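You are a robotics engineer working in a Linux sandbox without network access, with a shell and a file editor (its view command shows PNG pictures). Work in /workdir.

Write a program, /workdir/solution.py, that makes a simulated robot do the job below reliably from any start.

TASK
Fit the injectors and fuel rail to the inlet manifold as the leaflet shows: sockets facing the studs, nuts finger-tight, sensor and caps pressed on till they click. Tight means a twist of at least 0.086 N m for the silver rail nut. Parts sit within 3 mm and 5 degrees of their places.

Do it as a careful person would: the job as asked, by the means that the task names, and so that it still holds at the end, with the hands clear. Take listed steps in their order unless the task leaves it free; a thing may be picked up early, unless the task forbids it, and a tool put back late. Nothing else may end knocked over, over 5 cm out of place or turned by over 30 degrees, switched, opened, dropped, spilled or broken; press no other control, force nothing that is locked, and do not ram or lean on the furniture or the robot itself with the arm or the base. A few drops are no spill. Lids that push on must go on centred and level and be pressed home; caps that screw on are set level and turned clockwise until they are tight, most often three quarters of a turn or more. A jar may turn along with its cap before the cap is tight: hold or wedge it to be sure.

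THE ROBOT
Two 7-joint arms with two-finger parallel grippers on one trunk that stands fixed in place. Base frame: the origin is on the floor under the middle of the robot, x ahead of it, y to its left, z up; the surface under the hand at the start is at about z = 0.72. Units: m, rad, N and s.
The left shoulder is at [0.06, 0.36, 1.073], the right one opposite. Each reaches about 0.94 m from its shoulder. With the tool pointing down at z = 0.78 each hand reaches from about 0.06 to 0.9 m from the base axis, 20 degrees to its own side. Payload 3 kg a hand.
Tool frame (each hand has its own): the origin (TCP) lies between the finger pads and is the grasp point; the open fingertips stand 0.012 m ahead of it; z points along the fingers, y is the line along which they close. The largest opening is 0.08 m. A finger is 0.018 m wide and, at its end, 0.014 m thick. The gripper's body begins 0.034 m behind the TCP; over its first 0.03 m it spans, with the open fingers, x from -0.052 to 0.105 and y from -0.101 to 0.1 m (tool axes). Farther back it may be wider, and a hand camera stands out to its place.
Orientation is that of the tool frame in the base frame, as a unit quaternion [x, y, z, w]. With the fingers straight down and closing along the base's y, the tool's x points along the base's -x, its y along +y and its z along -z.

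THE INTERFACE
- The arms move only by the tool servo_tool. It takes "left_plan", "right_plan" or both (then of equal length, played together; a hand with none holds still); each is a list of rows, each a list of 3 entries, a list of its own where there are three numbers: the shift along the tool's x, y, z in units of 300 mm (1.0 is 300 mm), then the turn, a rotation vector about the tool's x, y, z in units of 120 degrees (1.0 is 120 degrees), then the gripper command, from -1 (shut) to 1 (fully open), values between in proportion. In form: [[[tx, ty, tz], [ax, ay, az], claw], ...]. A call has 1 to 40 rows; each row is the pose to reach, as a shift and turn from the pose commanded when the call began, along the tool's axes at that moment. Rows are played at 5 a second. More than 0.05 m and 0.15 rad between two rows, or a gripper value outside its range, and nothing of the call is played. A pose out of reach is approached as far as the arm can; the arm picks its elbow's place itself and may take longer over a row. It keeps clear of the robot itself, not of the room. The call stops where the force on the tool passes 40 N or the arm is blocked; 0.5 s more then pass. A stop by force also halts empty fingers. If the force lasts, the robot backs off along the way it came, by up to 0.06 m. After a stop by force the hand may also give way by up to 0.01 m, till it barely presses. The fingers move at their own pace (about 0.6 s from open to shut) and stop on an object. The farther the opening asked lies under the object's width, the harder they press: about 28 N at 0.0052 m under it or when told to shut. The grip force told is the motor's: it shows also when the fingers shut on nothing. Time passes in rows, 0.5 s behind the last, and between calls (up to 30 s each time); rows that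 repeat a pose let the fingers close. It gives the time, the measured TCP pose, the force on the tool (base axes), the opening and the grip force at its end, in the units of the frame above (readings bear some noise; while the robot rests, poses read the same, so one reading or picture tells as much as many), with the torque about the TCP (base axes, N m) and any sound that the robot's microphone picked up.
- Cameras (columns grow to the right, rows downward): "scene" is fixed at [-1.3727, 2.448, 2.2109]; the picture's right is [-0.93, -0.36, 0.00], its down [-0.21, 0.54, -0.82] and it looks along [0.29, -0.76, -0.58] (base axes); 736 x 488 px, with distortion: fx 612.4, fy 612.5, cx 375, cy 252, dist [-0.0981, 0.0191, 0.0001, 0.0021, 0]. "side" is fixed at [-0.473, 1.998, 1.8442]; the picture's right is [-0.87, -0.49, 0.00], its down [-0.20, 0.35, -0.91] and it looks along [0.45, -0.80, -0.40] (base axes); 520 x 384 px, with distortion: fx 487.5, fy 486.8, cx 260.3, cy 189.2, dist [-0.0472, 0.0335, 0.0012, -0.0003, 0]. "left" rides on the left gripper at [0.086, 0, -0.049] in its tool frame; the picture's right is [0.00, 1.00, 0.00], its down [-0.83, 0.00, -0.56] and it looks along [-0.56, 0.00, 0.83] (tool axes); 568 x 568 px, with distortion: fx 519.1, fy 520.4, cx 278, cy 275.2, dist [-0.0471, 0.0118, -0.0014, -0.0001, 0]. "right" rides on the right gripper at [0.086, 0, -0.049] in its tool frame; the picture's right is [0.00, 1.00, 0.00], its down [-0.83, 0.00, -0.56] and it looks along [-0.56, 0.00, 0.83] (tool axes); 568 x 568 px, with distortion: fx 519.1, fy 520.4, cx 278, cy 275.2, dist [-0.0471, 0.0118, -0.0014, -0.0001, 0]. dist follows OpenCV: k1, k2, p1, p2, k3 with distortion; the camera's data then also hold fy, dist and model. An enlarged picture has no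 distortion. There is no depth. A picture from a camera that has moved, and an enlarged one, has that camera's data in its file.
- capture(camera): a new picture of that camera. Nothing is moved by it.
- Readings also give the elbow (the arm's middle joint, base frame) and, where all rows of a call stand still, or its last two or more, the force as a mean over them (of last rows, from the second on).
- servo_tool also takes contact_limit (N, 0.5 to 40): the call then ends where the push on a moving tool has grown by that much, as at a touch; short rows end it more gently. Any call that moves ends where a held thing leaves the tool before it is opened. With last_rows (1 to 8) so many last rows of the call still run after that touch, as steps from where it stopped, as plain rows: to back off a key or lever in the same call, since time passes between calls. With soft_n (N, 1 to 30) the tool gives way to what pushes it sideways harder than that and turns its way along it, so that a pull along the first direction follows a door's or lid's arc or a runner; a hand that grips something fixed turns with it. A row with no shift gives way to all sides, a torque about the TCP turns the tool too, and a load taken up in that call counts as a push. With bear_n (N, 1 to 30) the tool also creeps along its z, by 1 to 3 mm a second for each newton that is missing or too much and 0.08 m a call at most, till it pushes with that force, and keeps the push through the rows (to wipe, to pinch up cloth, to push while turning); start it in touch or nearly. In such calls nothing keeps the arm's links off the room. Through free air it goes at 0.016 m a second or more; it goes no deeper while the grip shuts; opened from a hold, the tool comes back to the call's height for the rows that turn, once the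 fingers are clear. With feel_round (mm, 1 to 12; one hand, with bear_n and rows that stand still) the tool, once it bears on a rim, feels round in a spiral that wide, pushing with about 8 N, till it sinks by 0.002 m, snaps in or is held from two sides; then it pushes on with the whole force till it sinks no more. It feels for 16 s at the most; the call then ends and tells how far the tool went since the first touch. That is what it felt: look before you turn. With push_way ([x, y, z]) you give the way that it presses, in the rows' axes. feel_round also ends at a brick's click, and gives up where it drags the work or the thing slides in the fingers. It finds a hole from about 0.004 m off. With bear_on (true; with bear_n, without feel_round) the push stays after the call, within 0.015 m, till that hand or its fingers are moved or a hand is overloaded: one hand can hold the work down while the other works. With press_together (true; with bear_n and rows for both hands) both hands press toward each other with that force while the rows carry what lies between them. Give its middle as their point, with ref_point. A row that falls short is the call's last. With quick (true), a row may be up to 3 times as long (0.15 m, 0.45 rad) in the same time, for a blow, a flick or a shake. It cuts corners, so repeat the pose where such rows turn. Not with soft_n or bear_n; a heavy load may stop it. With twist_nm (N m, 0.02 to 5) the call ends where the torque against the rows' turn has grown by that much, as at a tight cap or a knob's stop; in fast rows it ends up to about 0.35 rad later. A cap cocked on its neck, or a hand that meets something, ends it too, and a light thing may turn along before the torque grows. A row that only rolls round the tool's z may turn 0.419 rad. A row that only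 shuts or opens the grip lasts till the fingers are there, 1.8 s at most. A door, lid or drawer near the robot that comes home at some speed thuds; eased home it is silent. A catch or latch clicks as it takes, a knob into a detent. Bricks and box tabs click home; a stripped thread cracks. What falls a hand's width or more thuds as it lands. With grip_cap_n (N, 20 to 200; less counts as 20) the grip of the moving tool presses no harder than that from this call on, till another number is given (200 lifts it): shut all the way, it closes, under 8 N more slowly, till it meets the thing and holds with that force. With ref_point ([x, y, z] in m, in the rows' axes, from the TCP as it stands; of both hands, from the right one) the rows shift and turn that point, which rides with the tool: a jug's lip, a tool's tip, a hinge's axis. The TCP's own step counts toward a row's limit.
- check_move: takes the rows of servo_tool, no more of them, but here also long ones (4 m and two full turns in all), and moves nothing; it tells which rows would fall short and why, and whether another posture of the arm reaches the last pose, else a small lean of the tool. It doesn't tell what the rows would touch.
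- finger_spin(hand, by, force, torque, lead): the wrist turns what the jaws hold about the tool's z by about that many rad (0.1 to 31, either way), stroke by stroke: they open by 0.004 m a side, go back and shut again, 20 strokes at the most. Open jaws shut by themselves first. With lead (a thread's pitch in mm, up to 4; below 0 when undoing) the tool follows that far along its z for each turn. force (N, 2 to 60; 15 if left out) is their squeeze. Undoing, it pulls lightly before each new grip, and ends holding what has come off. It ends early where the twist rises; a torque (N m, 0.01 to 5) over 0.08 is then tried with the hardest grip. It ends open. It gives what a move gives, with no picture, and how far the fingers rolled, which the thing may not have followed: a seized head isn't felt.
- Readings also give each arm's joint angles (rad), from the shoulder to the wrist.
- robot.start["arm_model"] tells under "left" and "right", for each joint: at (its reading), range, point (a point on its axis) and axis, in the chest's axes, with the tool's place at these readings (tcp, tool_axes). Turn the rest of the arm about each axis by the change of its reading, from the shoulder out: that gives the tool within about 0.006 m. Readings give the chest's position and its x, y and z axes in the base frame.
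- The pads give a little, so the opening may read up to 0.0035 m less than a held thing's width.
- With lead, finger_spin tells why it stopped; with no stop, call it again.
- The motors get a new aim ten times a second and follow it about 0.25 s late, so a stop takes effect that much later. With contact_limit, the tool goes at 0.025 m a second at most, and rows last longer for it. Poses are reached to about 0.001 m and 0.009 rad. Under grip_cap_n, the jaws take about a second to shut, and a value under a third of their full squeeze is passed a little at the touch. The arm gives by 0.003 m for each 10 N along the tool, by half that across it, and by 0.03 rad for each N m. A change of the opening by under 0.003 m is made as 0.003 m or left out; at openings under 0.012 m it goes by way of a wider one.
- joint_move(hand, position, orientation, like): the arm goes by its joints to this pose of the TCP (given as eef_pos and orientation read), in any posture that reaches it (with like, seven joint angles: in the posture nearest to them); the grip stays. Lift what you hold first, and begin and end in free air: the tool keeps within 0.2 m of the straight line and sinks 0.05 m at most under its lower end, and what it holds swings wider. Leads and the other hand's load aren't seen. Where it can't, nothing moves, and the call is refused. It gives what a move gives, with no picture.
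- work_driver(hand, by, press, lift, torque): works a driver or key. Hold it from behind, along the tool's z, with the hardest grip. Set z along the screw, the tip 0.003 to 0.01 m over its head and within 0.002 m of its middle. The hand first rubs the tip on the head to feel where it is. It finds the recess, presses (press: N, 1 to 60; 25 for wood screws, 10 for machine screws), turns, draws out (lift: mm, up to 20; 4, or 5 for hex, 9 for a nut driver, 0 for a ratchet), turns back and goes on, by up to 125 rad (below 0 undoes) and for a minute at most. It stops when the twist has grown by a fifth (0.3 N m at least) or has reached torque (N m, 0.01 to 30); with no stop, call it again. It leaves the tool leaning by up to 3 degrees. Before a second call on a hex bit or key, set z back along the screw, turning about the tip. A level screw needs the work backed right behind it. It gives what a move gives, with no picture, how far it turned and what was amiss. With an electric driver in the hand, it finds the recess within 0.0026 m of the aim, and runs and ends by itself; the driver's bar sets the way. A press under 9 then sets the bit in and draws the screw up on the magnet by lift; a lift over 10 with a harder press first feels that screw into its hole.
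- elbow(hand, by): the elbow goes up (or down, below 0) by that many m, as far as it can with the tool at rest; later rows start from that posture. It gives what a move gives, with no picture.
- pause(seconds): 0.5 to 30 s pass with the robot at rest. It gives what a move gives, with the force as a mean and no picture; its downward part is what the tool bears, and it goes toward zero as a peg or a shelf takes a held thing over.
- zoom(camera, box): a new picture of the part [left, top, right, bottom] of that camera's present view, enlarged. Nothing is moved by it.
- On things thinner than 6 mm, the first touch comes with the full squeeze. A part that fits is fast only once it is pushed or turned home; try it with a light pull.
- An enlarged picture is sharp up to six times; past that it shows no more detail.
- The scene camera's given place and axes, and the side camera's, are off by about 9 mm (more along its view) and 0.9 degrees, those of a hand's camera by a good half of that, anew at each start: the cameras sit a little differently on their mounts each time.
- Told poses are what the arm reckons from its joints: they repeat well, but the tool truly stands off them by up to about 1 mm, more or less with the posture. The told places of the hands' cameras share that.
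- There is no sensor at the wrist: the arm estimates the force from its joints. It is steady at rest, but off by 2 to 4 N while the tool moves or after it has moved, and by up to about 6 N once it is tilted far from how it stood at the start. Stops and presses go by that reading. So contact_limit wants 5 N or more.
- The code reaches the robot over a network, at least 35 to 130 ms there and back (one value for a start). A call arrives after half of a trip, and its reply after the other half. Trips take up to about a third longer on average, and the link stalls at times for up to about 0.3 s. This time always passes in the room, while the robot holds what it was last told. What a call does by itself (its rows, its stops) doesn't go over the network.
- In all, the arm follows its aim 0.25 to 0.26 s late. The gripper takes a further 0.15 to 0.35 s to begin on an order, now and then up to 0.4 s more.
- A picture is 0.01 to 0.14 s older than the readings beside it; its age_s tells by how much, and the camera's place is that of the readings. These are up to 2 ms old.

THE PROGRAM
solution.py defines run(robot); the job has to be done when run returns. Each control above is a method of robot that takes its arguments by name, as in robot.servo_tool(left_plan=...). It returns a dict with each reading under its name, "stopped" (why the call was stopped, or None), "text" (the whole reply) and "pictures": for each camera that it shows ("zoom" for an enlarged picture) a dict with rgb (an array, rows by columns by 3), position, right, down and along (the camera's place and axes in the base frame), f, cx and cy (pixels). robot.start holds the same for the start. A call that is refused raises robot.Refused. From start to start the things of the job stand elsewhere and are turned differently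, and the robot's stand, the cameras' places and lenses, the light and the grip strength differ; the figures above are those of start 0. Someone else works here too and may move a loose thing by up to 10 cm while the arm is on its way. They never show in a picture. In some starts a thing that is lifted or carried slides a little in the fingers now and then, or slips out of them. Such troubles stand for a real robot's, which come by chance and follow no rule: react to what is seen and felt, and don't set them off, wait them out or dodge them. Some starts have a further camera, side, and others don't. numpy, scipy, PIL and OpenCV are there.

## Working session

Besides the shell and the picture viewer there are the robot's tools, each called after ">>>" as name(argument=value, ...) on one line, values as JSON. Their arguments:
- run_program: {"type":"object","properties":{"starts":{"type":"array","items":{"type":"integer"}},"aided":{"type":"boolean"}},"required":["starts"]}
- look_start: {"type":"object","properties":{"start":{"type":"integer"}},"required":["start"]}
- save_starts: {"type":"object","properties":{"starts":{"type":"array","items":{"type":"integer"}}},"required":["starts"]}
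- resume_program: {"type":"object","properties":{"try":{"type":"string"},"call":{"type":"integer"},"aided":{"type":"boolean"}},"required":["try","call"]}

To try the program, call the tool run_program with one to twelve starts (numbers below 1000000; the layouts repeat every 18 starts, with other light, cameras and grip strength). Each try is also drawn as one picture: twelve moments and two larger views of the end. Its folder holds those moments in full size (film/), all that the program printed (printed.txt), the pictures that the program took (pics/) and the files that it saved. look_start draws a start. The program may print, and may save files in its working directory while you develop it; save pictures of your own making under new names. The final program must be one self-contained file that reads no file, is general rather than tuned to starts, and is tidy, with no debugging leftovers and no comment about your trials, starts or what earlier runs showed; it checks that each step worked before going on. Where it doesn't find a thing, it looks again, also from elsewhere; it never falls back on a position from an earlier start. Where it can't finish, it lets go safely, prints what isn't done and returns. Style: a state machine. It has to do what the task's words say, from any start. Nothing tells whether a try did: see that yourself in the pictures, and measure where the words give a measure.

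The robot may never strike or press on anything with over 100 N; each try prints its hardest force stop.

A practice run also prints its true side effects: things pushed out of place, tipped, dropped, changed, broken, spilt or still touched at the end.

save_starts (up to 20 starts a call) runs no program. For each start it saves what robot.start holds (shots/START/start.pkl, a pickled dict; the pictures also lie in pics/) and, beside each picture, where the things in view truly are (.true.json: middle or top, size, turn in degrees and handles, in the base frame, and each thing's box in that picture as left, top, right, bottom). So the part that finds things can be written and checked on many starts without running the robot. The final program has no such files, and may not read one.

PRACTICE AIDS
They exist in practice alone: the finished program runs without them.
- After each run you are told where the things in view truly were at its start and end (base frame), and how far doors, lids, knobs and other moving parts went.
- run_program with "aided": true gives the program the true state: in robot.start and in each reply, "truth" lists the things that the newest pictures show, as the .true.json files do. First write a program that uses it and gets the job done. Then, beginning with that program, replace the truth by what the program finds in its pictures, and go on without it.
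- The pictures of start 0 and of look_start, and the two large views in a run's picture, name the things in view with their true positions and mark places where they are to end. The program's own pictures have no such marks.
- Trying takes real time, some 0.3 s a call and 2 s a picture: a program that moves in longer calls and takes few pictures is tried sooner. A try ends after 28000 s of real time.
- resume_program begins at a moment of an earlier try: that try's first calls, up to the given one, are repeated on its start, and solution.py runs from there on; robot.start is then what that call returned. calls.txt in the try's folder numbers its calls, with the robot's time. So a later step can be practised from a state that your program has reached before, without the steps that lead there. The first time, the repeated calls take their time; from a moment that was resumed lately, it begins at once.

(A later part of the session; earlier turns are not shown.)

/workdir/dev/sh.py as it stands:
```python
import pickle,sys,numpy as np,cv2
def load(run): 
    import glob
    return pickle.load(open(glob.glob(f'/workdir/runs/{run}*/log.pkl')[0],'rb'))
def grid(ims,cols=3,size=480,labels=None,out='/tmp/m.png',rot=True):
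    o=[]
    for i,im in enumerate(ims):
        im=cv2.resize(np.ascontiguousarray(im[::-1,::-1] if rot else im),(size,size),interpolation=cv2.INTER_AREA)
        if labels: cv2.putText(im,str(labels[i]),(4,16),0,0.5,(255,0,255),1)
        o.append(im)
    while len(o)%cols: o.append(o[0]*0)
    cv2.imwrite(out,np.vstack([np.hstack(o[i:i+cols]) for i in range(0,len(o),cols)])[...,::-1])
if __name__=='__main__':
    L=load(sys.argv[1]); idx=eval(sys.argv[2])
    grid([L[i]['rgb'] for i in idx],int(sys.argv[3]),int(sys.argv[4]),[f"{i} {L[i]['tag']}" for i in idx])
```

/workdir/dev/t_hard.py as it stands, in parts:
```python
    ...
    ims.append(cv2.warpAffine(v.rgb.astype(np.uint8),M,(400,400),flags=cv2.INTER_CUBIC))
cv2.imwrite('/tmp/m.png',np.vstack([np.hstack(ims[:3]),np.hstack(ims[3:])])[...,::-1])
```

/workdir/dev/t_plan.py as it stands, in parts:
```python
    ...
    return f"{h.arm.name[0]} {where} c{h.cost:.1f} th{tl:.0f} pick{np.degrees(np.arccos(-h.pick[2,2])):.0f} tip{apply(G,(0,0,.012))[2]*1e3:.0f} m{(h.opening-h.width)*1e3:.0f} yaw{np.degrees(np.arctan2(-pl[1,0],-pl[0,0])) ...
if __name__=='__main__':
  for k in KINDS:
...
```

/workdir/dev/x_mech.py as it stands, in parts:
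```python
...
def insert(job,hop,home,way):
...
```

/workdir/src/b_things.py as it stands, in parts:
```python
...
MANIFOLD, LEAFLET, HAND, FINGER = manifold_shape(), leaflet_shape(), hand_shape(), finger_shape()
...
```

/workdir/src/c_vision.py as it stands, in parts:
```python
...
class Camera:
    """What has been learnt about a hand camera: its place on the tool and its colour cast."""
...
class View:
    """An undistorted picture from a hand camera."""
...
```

View /workdir/runs/013_start2/film.png

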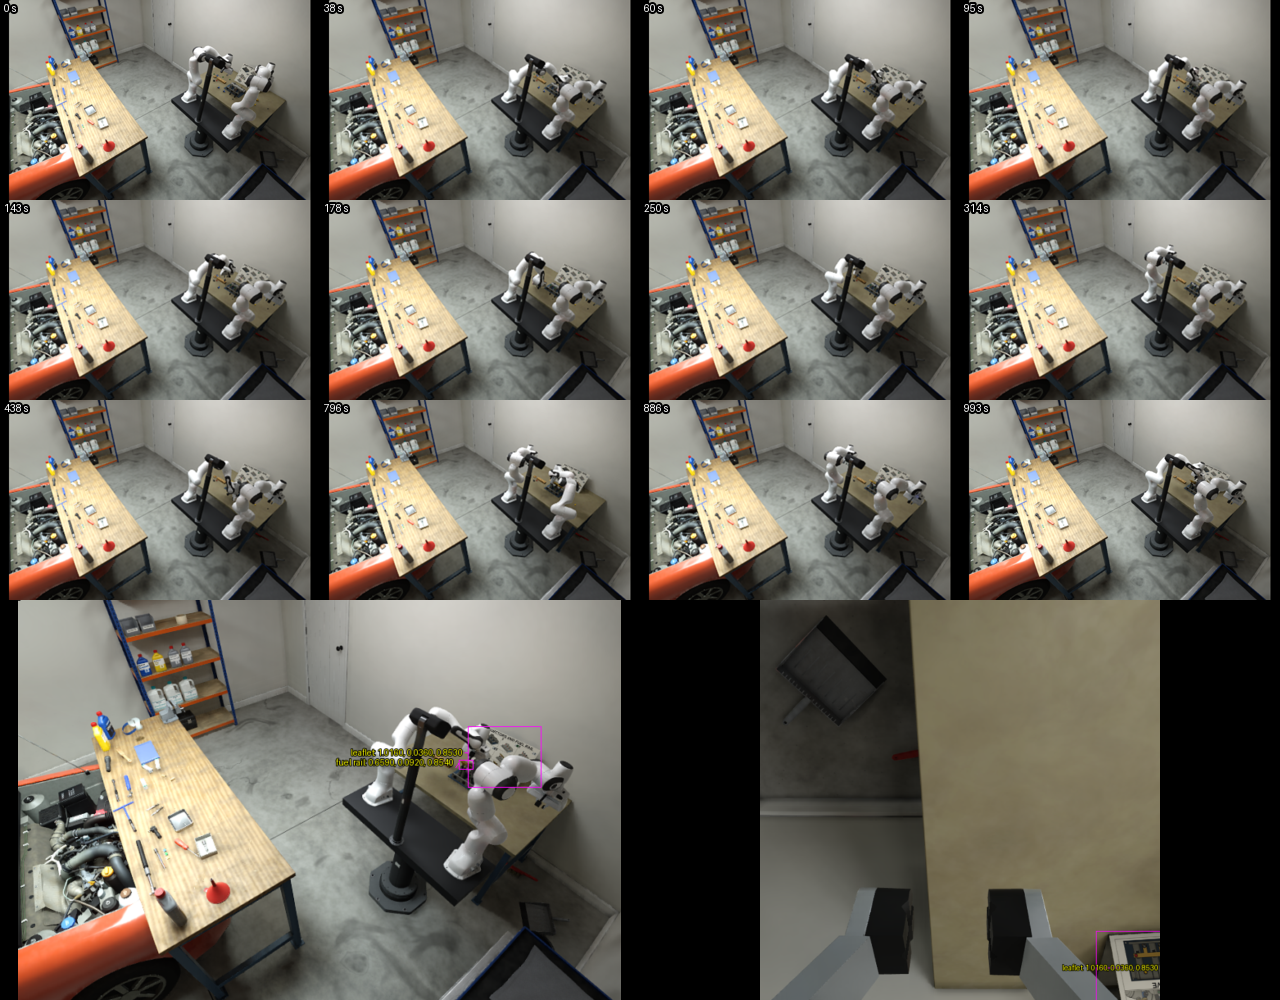

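```bash
cd /workdir
grep -A14 "finger_spin" runs/013_start2/texts.txt | grep -v "^right\|joint\|orient" | cut -c1-200 | head -44; ls -la --time-style=full-iso runs/013_start2 | head -12; cat > dev/pics.py <<'E'
from lib import *
def loadrun(r):
    L=pickle.load(open(glob.glob(f'/workdir/runs/{r}*/log.pkl')[0],'rb')); cams={}; V=[]
    for P in L:
        c=cams.setdefault(P['arm'],Camera(P['mount'])); c.mount=P['mount']
        v=View(P['picture'],c,P['tool'],P['opening']); v.truth=P['truth']; v.tag=P['tag']; v.arm=P['arm']; v.n=P['n']; v.opening=P['opening']; V.append(v)
    return V
if __name__=='__main__':
    V=loadrun(sys.argv[1]); idx=eval(sys.argv[2]); size=int(sys.argv[4]); ims=[]
    for i in idx:
        im=cv2.resize(V[i].rgb.astype(np.uint8),(size,size),interpolation=cv2.INTER_AREA); cv2.putText(im,f'{i} {V[i].tag}'[:28],(3,14),0,0.45,(255,255,0),1); ims.append(im)
    c=int(sys.argv[3]); ims+=[ims[0]*0]*(-len(ims)%c)
    cv2.imwrite('/tmp/m.png',np.vstack([np.hstack(ims[k:k+c]) for k in range(0,len(ims),c)])[...,::-1])
E
python3 - <<'E'
import sys; sys.path.insert(0,'/workdir/dev')
from pics import *
V=loadrun('013'); print(V[41].truth[:9])
E
python3 dev/pics.py 013 "[0,1,2,9,10,12,13,14,28,34,35,36,37,38,43,44,46,47,53,57]" 5 250
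```

```text
--- 348 insert finger_spin {'hand': 'left', 'by': 31, 'lead': 1.25, 'torque': 0.1}
t: 515.6
left_eef_pos: [0.6379, 0.0413, 0.8839]
left_wrist_force: [2.2, -0.4, 0.1]
left_mean force: [2.12, -0.43, 0.04]
left_moment: [-0.15, 0.15, 0.03]
left_gripper_width: 0.0213
left_gripper_force: 0.1
--
--- 349 insert finger_spin {'hand': 'left', 'by': 31, 'lead': 1.25, 'torque': 0.1}
t: 575.3
left_eef_pos: [0.6379, 0.0413, 0.8816]
left_wrist_force: [1.0, 1.3, -2.0]
left_mean force: [1.01, 1.35, -2.02]
left_moment: [-0.31, 0.07, 0.15]
left_gripper_width: 0.0213
left_gripper_force: 0.1
--
--- 350 insert finger_spin {'hand': 'left', 'by': 31, 'lead': 1.25, 'torque': 0.1}
t: 599.3
left_eef_pos: [0.6375, 0.0411, 0.8813]
left_wrist_force: [1.4, 1.5, -2.8]
left_mean force: [1.41, 1.5, -2.79]
left_moment: [-0.26, 0.06, 0.01]
left_gripper_width: 0.0213
left_gripper_force: 0.1
--
--- 378 insert finger_spin {'hand': 'right', 'by': 31, 'lead': 1.25, 'torque': 0.1}
t: 693.3
left_eef_pos: [0.4201, 0.4696, 1.0803]
left_wrist_force: [2.4, -0.4, -2.1]
left_mean force: [2.49, -0.44, -2.12]
left_moment: [-0.2, 0.19, 0.08]
left_gripper_width: 0.0213
left_gripper_force: 0.1
--
--- 379 insert finger_spin {'hand': 'right', 'by': 31, 'lead': 1.25, 'torque': 0.1}
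t: 753.2
left_eef_pos: [0.4201, 0.4696, 1.0804]
left_wrist_force: [1.2, 0.8, -2.4]
left_mean force: [1.2, 0.81, -2.31]
left_moment: [-0.21, 0.09, 0.07]
left_gripper_width: 0.0213
left_gripper_force: 0.1
total 56680
drwxr-xr-x  4 agent agent     4096 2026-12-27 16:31:06.591609876 +0000 .
drwxr-xr-x 46 agent agent     4096 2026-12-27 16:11:24.027559997 +0000 ..
-rw-r--r--  1 agent agent    11500 1970-01-01 00:00:00.000000000 +0000 calls.txt
drwxr-xr-x  2 agent agent     4096 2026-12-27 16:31:06.407609868 +0000 film
-rw-r--r--  1 agent agent  1305080 1970-01-01 00:00:00.000000000 +0000 film.png
-rw-r--r--  1 agent agent 56278836 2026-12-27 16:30:33.639608486 +0000 log.pkl
drwxr-xr-x  2 agent agent     4096 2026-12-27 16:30:33.598276222 +0000 pics
-rw-r--r--  1 agent agent    12431 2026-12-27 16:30:33.611608485 +0000 printed.txt
-rw-r--r--  1 agent agent    84087 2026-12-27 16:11:24.036230192 +0000 solution.py
-rw-r--r--  1 agent agent   315747 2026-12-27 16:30:33.671608487 +0000 texts.txt
[{'name': 'fuel injector', 'centre': [0.672, 0.158, 0.804], 'size': [0.017, 0.03, 0.08], 'yaw': -90.0, 'tilt': 0, 'foot_top_z': [0.764, 0.844]}, {'name': 'injector seal', 'centre': [0.678, 0.002, 0.782], 'size': [0.019, 0.019, 0.012], 'yaw': 164.0, 'tilt': 0, 'foot_top_z': [0.776, 0.788]}, {'name': 'fuel injector', 'centre': [0.671, 0.08, 0.804], 'size': [0.017, 0.03, 0.08], 'yaw': -89.0, 'tilt': 0, 'foot_top_z': [0.764, 0.844]}, {'name': 'injector seal', 'centre': [0.678, 0.08, 0.782], 'size': [0.019, 0.019, 0.012], 'yaw': 105.0, 'tilt': 0, 'foot_top_z': [0.776, 0.788]}, {'name': 'fuel injector', 'centre': [0.672, 0.002, 0.804], 'size': [0.017, 0.03, 0.08], 'yaw': -91.0, 'tilt': 0, 'foot_top_z': [0.764, 0.844]}, {'name': 'rail spacer', 'centre': [0.639, 0.042, 0.843], 'size': [0.017, 0.017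, 0.03], 'yaw': 131.0, 'tilt': 0, 'foot_top_z': [0.828, 0.858]}, {'name': 'rail spacer', 'centre': [0.639, 0.119, 0.843], 'size': [0.017, 0.017, 0.03], 'yaw': -15.0, 'tilt': 0, 'foot_top_z': [0.828, 0.858]}, {'name': 'fuel rail', 'centre': [0.659, 0.092, 0.854], 'size': [0.222, 0.061, 0.04], 'yaw': -90.0, 'tilt': 0, 'foot_top_z': [0.834, 0.874]}, {'name': 'silver rail nut', 'centre': [0.638, 0.119, 0.868], 'size': [0.017, 0.017, 0.011], 'yaw': -109.0, 'tilt': 0, 'foot_top_z': [0.862, 0.873]}]
```

View /tmp/m.png

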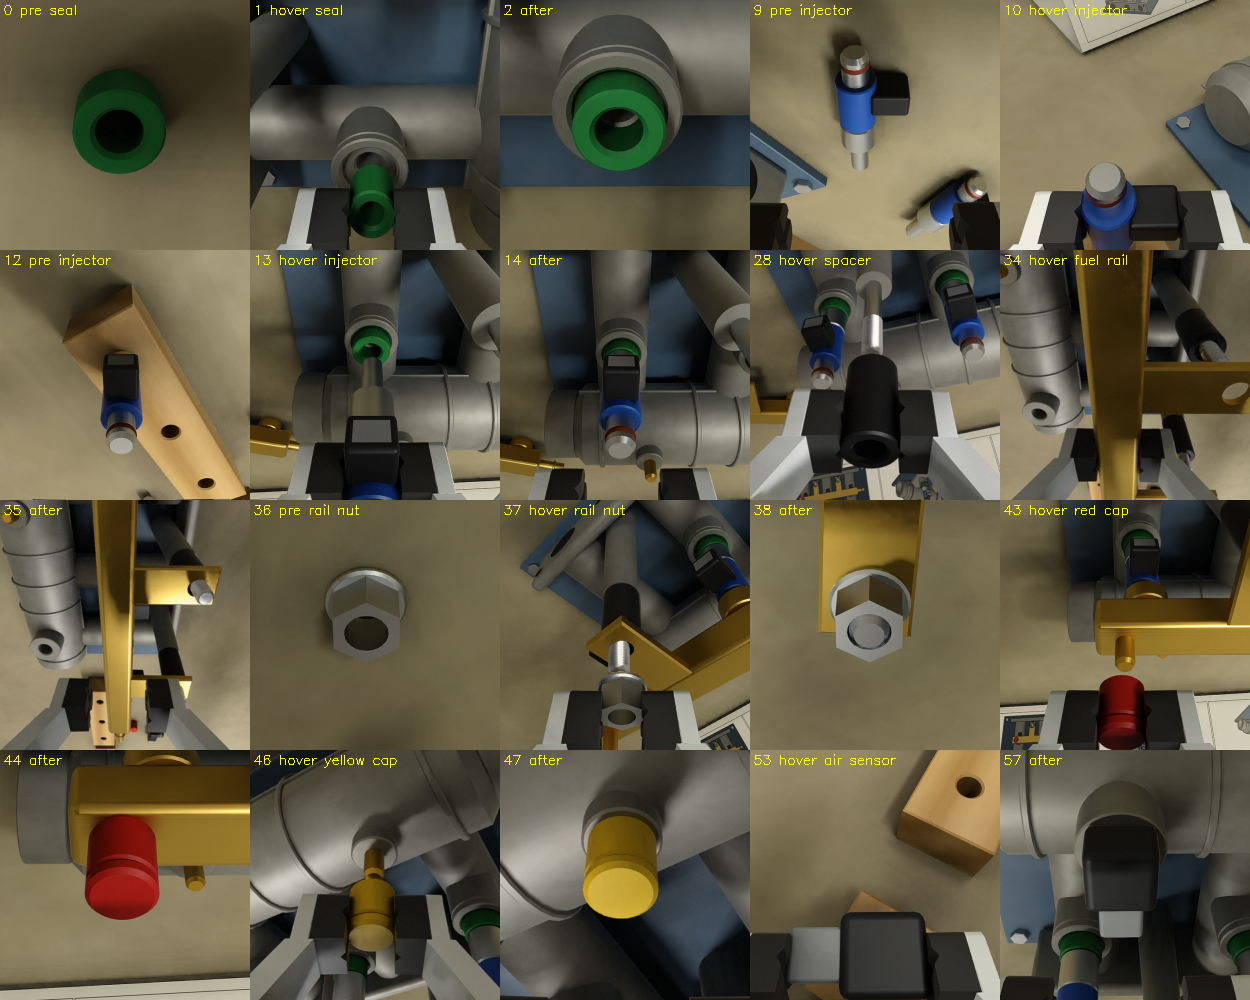

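```bash
cd /workdir && sed -n 343,352p runs/013_start2/calls.txt | cut -c1-160; cat > solution.py <<'E'
import numpy as np
def run(robot):
    def st(r,what):
        z=robot.zoom(camera='left',box=[150,250,420,520]); t=[t for t in z['truth'] if 'nut' in t['name']]
        print(what,'t',r['t'],'z',r['left_eef_pos'][2],'q7',r['left_joint angles'][6],'M',r['left_moment'],[l[:70] for l in r['text'].split('\n') if not l.startswith(('left','right','chest','t:','truth'))],[(u['foot_top_z'],u['yaw'],u['tilt']) for u in t])
    print(list(robot.start.keys()))
    st(robot.start,'start')
    st(robot.finger_spin(hand='left',by=2,lead=1.25,torque=0.1),'2')
    st(robot.finger_spin(hand='left',by=12.57,lead=1.25,torque=0.1),'12.57')
    st(robot.finger_spin(hand='left',by=12.57,lead=1.25,torque=0.1),'12.57')
    r=robot.servo_tool(left_plan=[[[0,0,0.002/0.3],[0,0,0],-0.47]]); st(r,'down')
    for tq in (0.1,0.1,0.15,0.25,0.4,0.8):
        st(robot.finger_spin(hand='left',by=20,lead=1.25,torque=tq),tq)
E
```

```text
343 449.4 s servo_tool
344 450.4 s servo_tool
345 451.3 s servo_tool
346 452.3 s servo_tool
347 453.7 s servo_tool
348 515.6 s finger_spin
349 575.3 s finger_spin
350 599.3 s finger_spin
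351 600.1 s servo_tool
352 601.5 s servo_tool
```

>>> resume_program(try="013_start2", call=347, aided=true)

```text
start 2: the program ran to its end; ended at 806 s after 21 calls; force stops 0; side effects: fr nut1 is still touched; picture: runs/014_start2/film.png
truly, at the start (base frame, m): fuel injector middle [0.78, 0.467, 0.728], turned 173.0 degrees; injector seal middle [0.86, 0.291, 0.726], turned 86.0 degrees; fuel injector middle [0.553, 0.274, 0.728], turned -58.0 degrees; injector seal middle [0.822, 0.401, 0.726], turned 149.0 degrees; fuel injector middle [0.545, 0.17, 0.728], turned -33.0 degrees; rail spacer middle [0.562, 0.067, 0.735], turned 128.0 degrees; rail spacer middle [0.568, -0.011, 0.735], turned -4.0 degrees; fuel rail middle [0.779, -0.155, 0.74], turned -106.0 degrees; silver rail nut middle [0.751, -0.434, 0.725], turned -61.0 degrees; air sensor middle [0.614, 0.426, 0.731], turned 134.0 degrees; yellow vacuum cap middle [0.668, -0.284, 0.728], turned -54.0 degrees; red valve cap middle [0.657, 0.399, 0.728], turned 62.0 degrees
truly, at the end (base frame, m): fuel injector middle [0.672, 0.158, 0.804], turned -90.0 degrees; injector seal middle [0.678, 0.002, 0.782], turned 164.0 degrees; fuel injector middle [0.671, 0.08, 0.804], turned -89.0 degrees; injector seal middle [0.678, 0.08, 0.782], turned 105.0 degrees; fuel injector middle [0.672, 0.002, 0.804], turned -91.0 degrees; rail spacer middle [0.639, 0.042, 0.843], turned 131.0 degrees; rail spacer middle [0.639, 0.119, 0.843], turned -16.0 degrees; fuel rail middle [0.659, 0.092, 0.854], turned -90.0 degrees; silver rail nut middle [0.751, -0.434, 0.725], turned -61.0 degrees; silver rail nut middle [0.638, 0.041, 0.868], turned 23.0 degrees; air sensor middle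 [0.614, 0.426, 0.731], turned 134.0 degrees; yellow vacuum cap middle [0.668, -0.284, 0.728], turned -54.0 degrees; red valve cap middle [0.657, 0.399, 0.728], turned 62.0 degrees; leaflet middle [1.016, 0.036, 0.853], turned -85.0 degrees
['stopped', 'text', 't', 'left_eef_pos', 'left_orientation', 'left_wrist_force', 'left_moment', 'left_gripper_width', 'left_gripper_force', 'left_joint angles', 'left_elbow', 'right_eef_pos', 'right_orientation', 'right_wrist_force', 'right_moment', 'right_gripper_width', 'right_gripper_force', 'right_joint angles', 'right_elbow', "left joints allow a turn about the tool's z of", 'chest position', 'chest axes', 'stopped in row 4 (left hand)', 'truth', 'pictures', 'arm_model']
start t 453.7 z 0.8877 q7 -0.108 M [-0.12, 0.15, 0.13] ['stopped in row 4 (left hand): the force on the tool changed by as much'] [([0.72, 0.731], -61.0, 0), ([0.87, 0.881], 45.0, 0)]
2 t 461.3 z 0.887 q7 -1.97 M [-0.2, -0.13, 0.05] ['fingers rolled: 2.007', 'strokes: 2'] [([0.72, 0.731], -61.0, 0), ([0.869, 0.88], -70.0, 0)]
12.57 t 510.9 z 0.8852 q7 -1.998 M [-0.21, 0.12, 0.03] ['fingers rolled: 12.566', 'strokes: 6'] [([0.72, 0.731], -61.0, 0), ([0.867, 0.878], -69.0, 0)]
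12.57 t 560.0 z 0.8839 q7 -2.018 M [-0.11, 0.05, 0.15] ['fingers rolled: 12.566', 'strokes: 6'] [([0.72, 0.731], -61.0, 0), ([0.864, 0.875], -70.0, 0)]
down t 560.8 z 0.8817 q7 -2.016 M [-0.05, -0.01, 0.19] [] [([0.72, 0.731], -61.0, 0), ([0.864, 0.875], -70.0, 0)]
0.1 t 607.0 z 0.8797 q7 -2.267 M [-0.28, 0.12, 0.07] ['fingers rolled: 10.158', 'strokes: 6', 'stopped: the twist at the wrist rose to the torque asked for'] [([0.72, 0.731], -61.0, 0), ([0.862, 0.873], 34.0, 0)]
0.1 t 618.9 z 0.8796 q7 -2.33 M [-0.43, 0.24, 0.07] ['fingers rolled: 0.035', 'strokes: 2', 'stopped: the twist at the wrist rose to the torque asked for'] [([0.72, 0.731], -61.0, 0), ([0.862, 0.873], 31.0, 0)]
0.15 t 642.2 z 0.8804 q7 -0.489 M [-0.29, 0.2, 0.07] ['fingers rolled: 1.117', 'strokes: 3', 'stopped: the twist at the wrist rose to the torque asked for'] [([0.72, 0.731], -61.0, 0), ([0.862, 0.873], 29.0, 0)]
0.25 t 702.7 z 0.8819 q7 -3.349 M [-0.25, 0.26, 0.14] ['fingers rolled: 15.708', 'strokes: 6'] [([0.72, 0.731], -61.0, 0), ([0.862, 0.873], 27.0, 0)]
0.4 t 740.8 z 0.8831 q7 -2.672 M [-0.11, 0.11, 0.12] ['fingers rolled: 4.852', 'strokes: 4', 'stopped: it turns too hard, or the strokes slip, at about 0.31 N m'] [([0.72, 0.731], -61.0, 0), ([0.862, 0.873], 23.0, 0)]
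0.8 t 806.0 z 0.8805 q7 -1.981 M [-0.39, 0.11, 0.2] ['fingers rolled: 10.036', 'strokes: 6', 'stopped: the grip shut on nothing'] [([0.72, 0.731], -61.0, 0), ([0.862, 0.873], 23.0, 0)]
```

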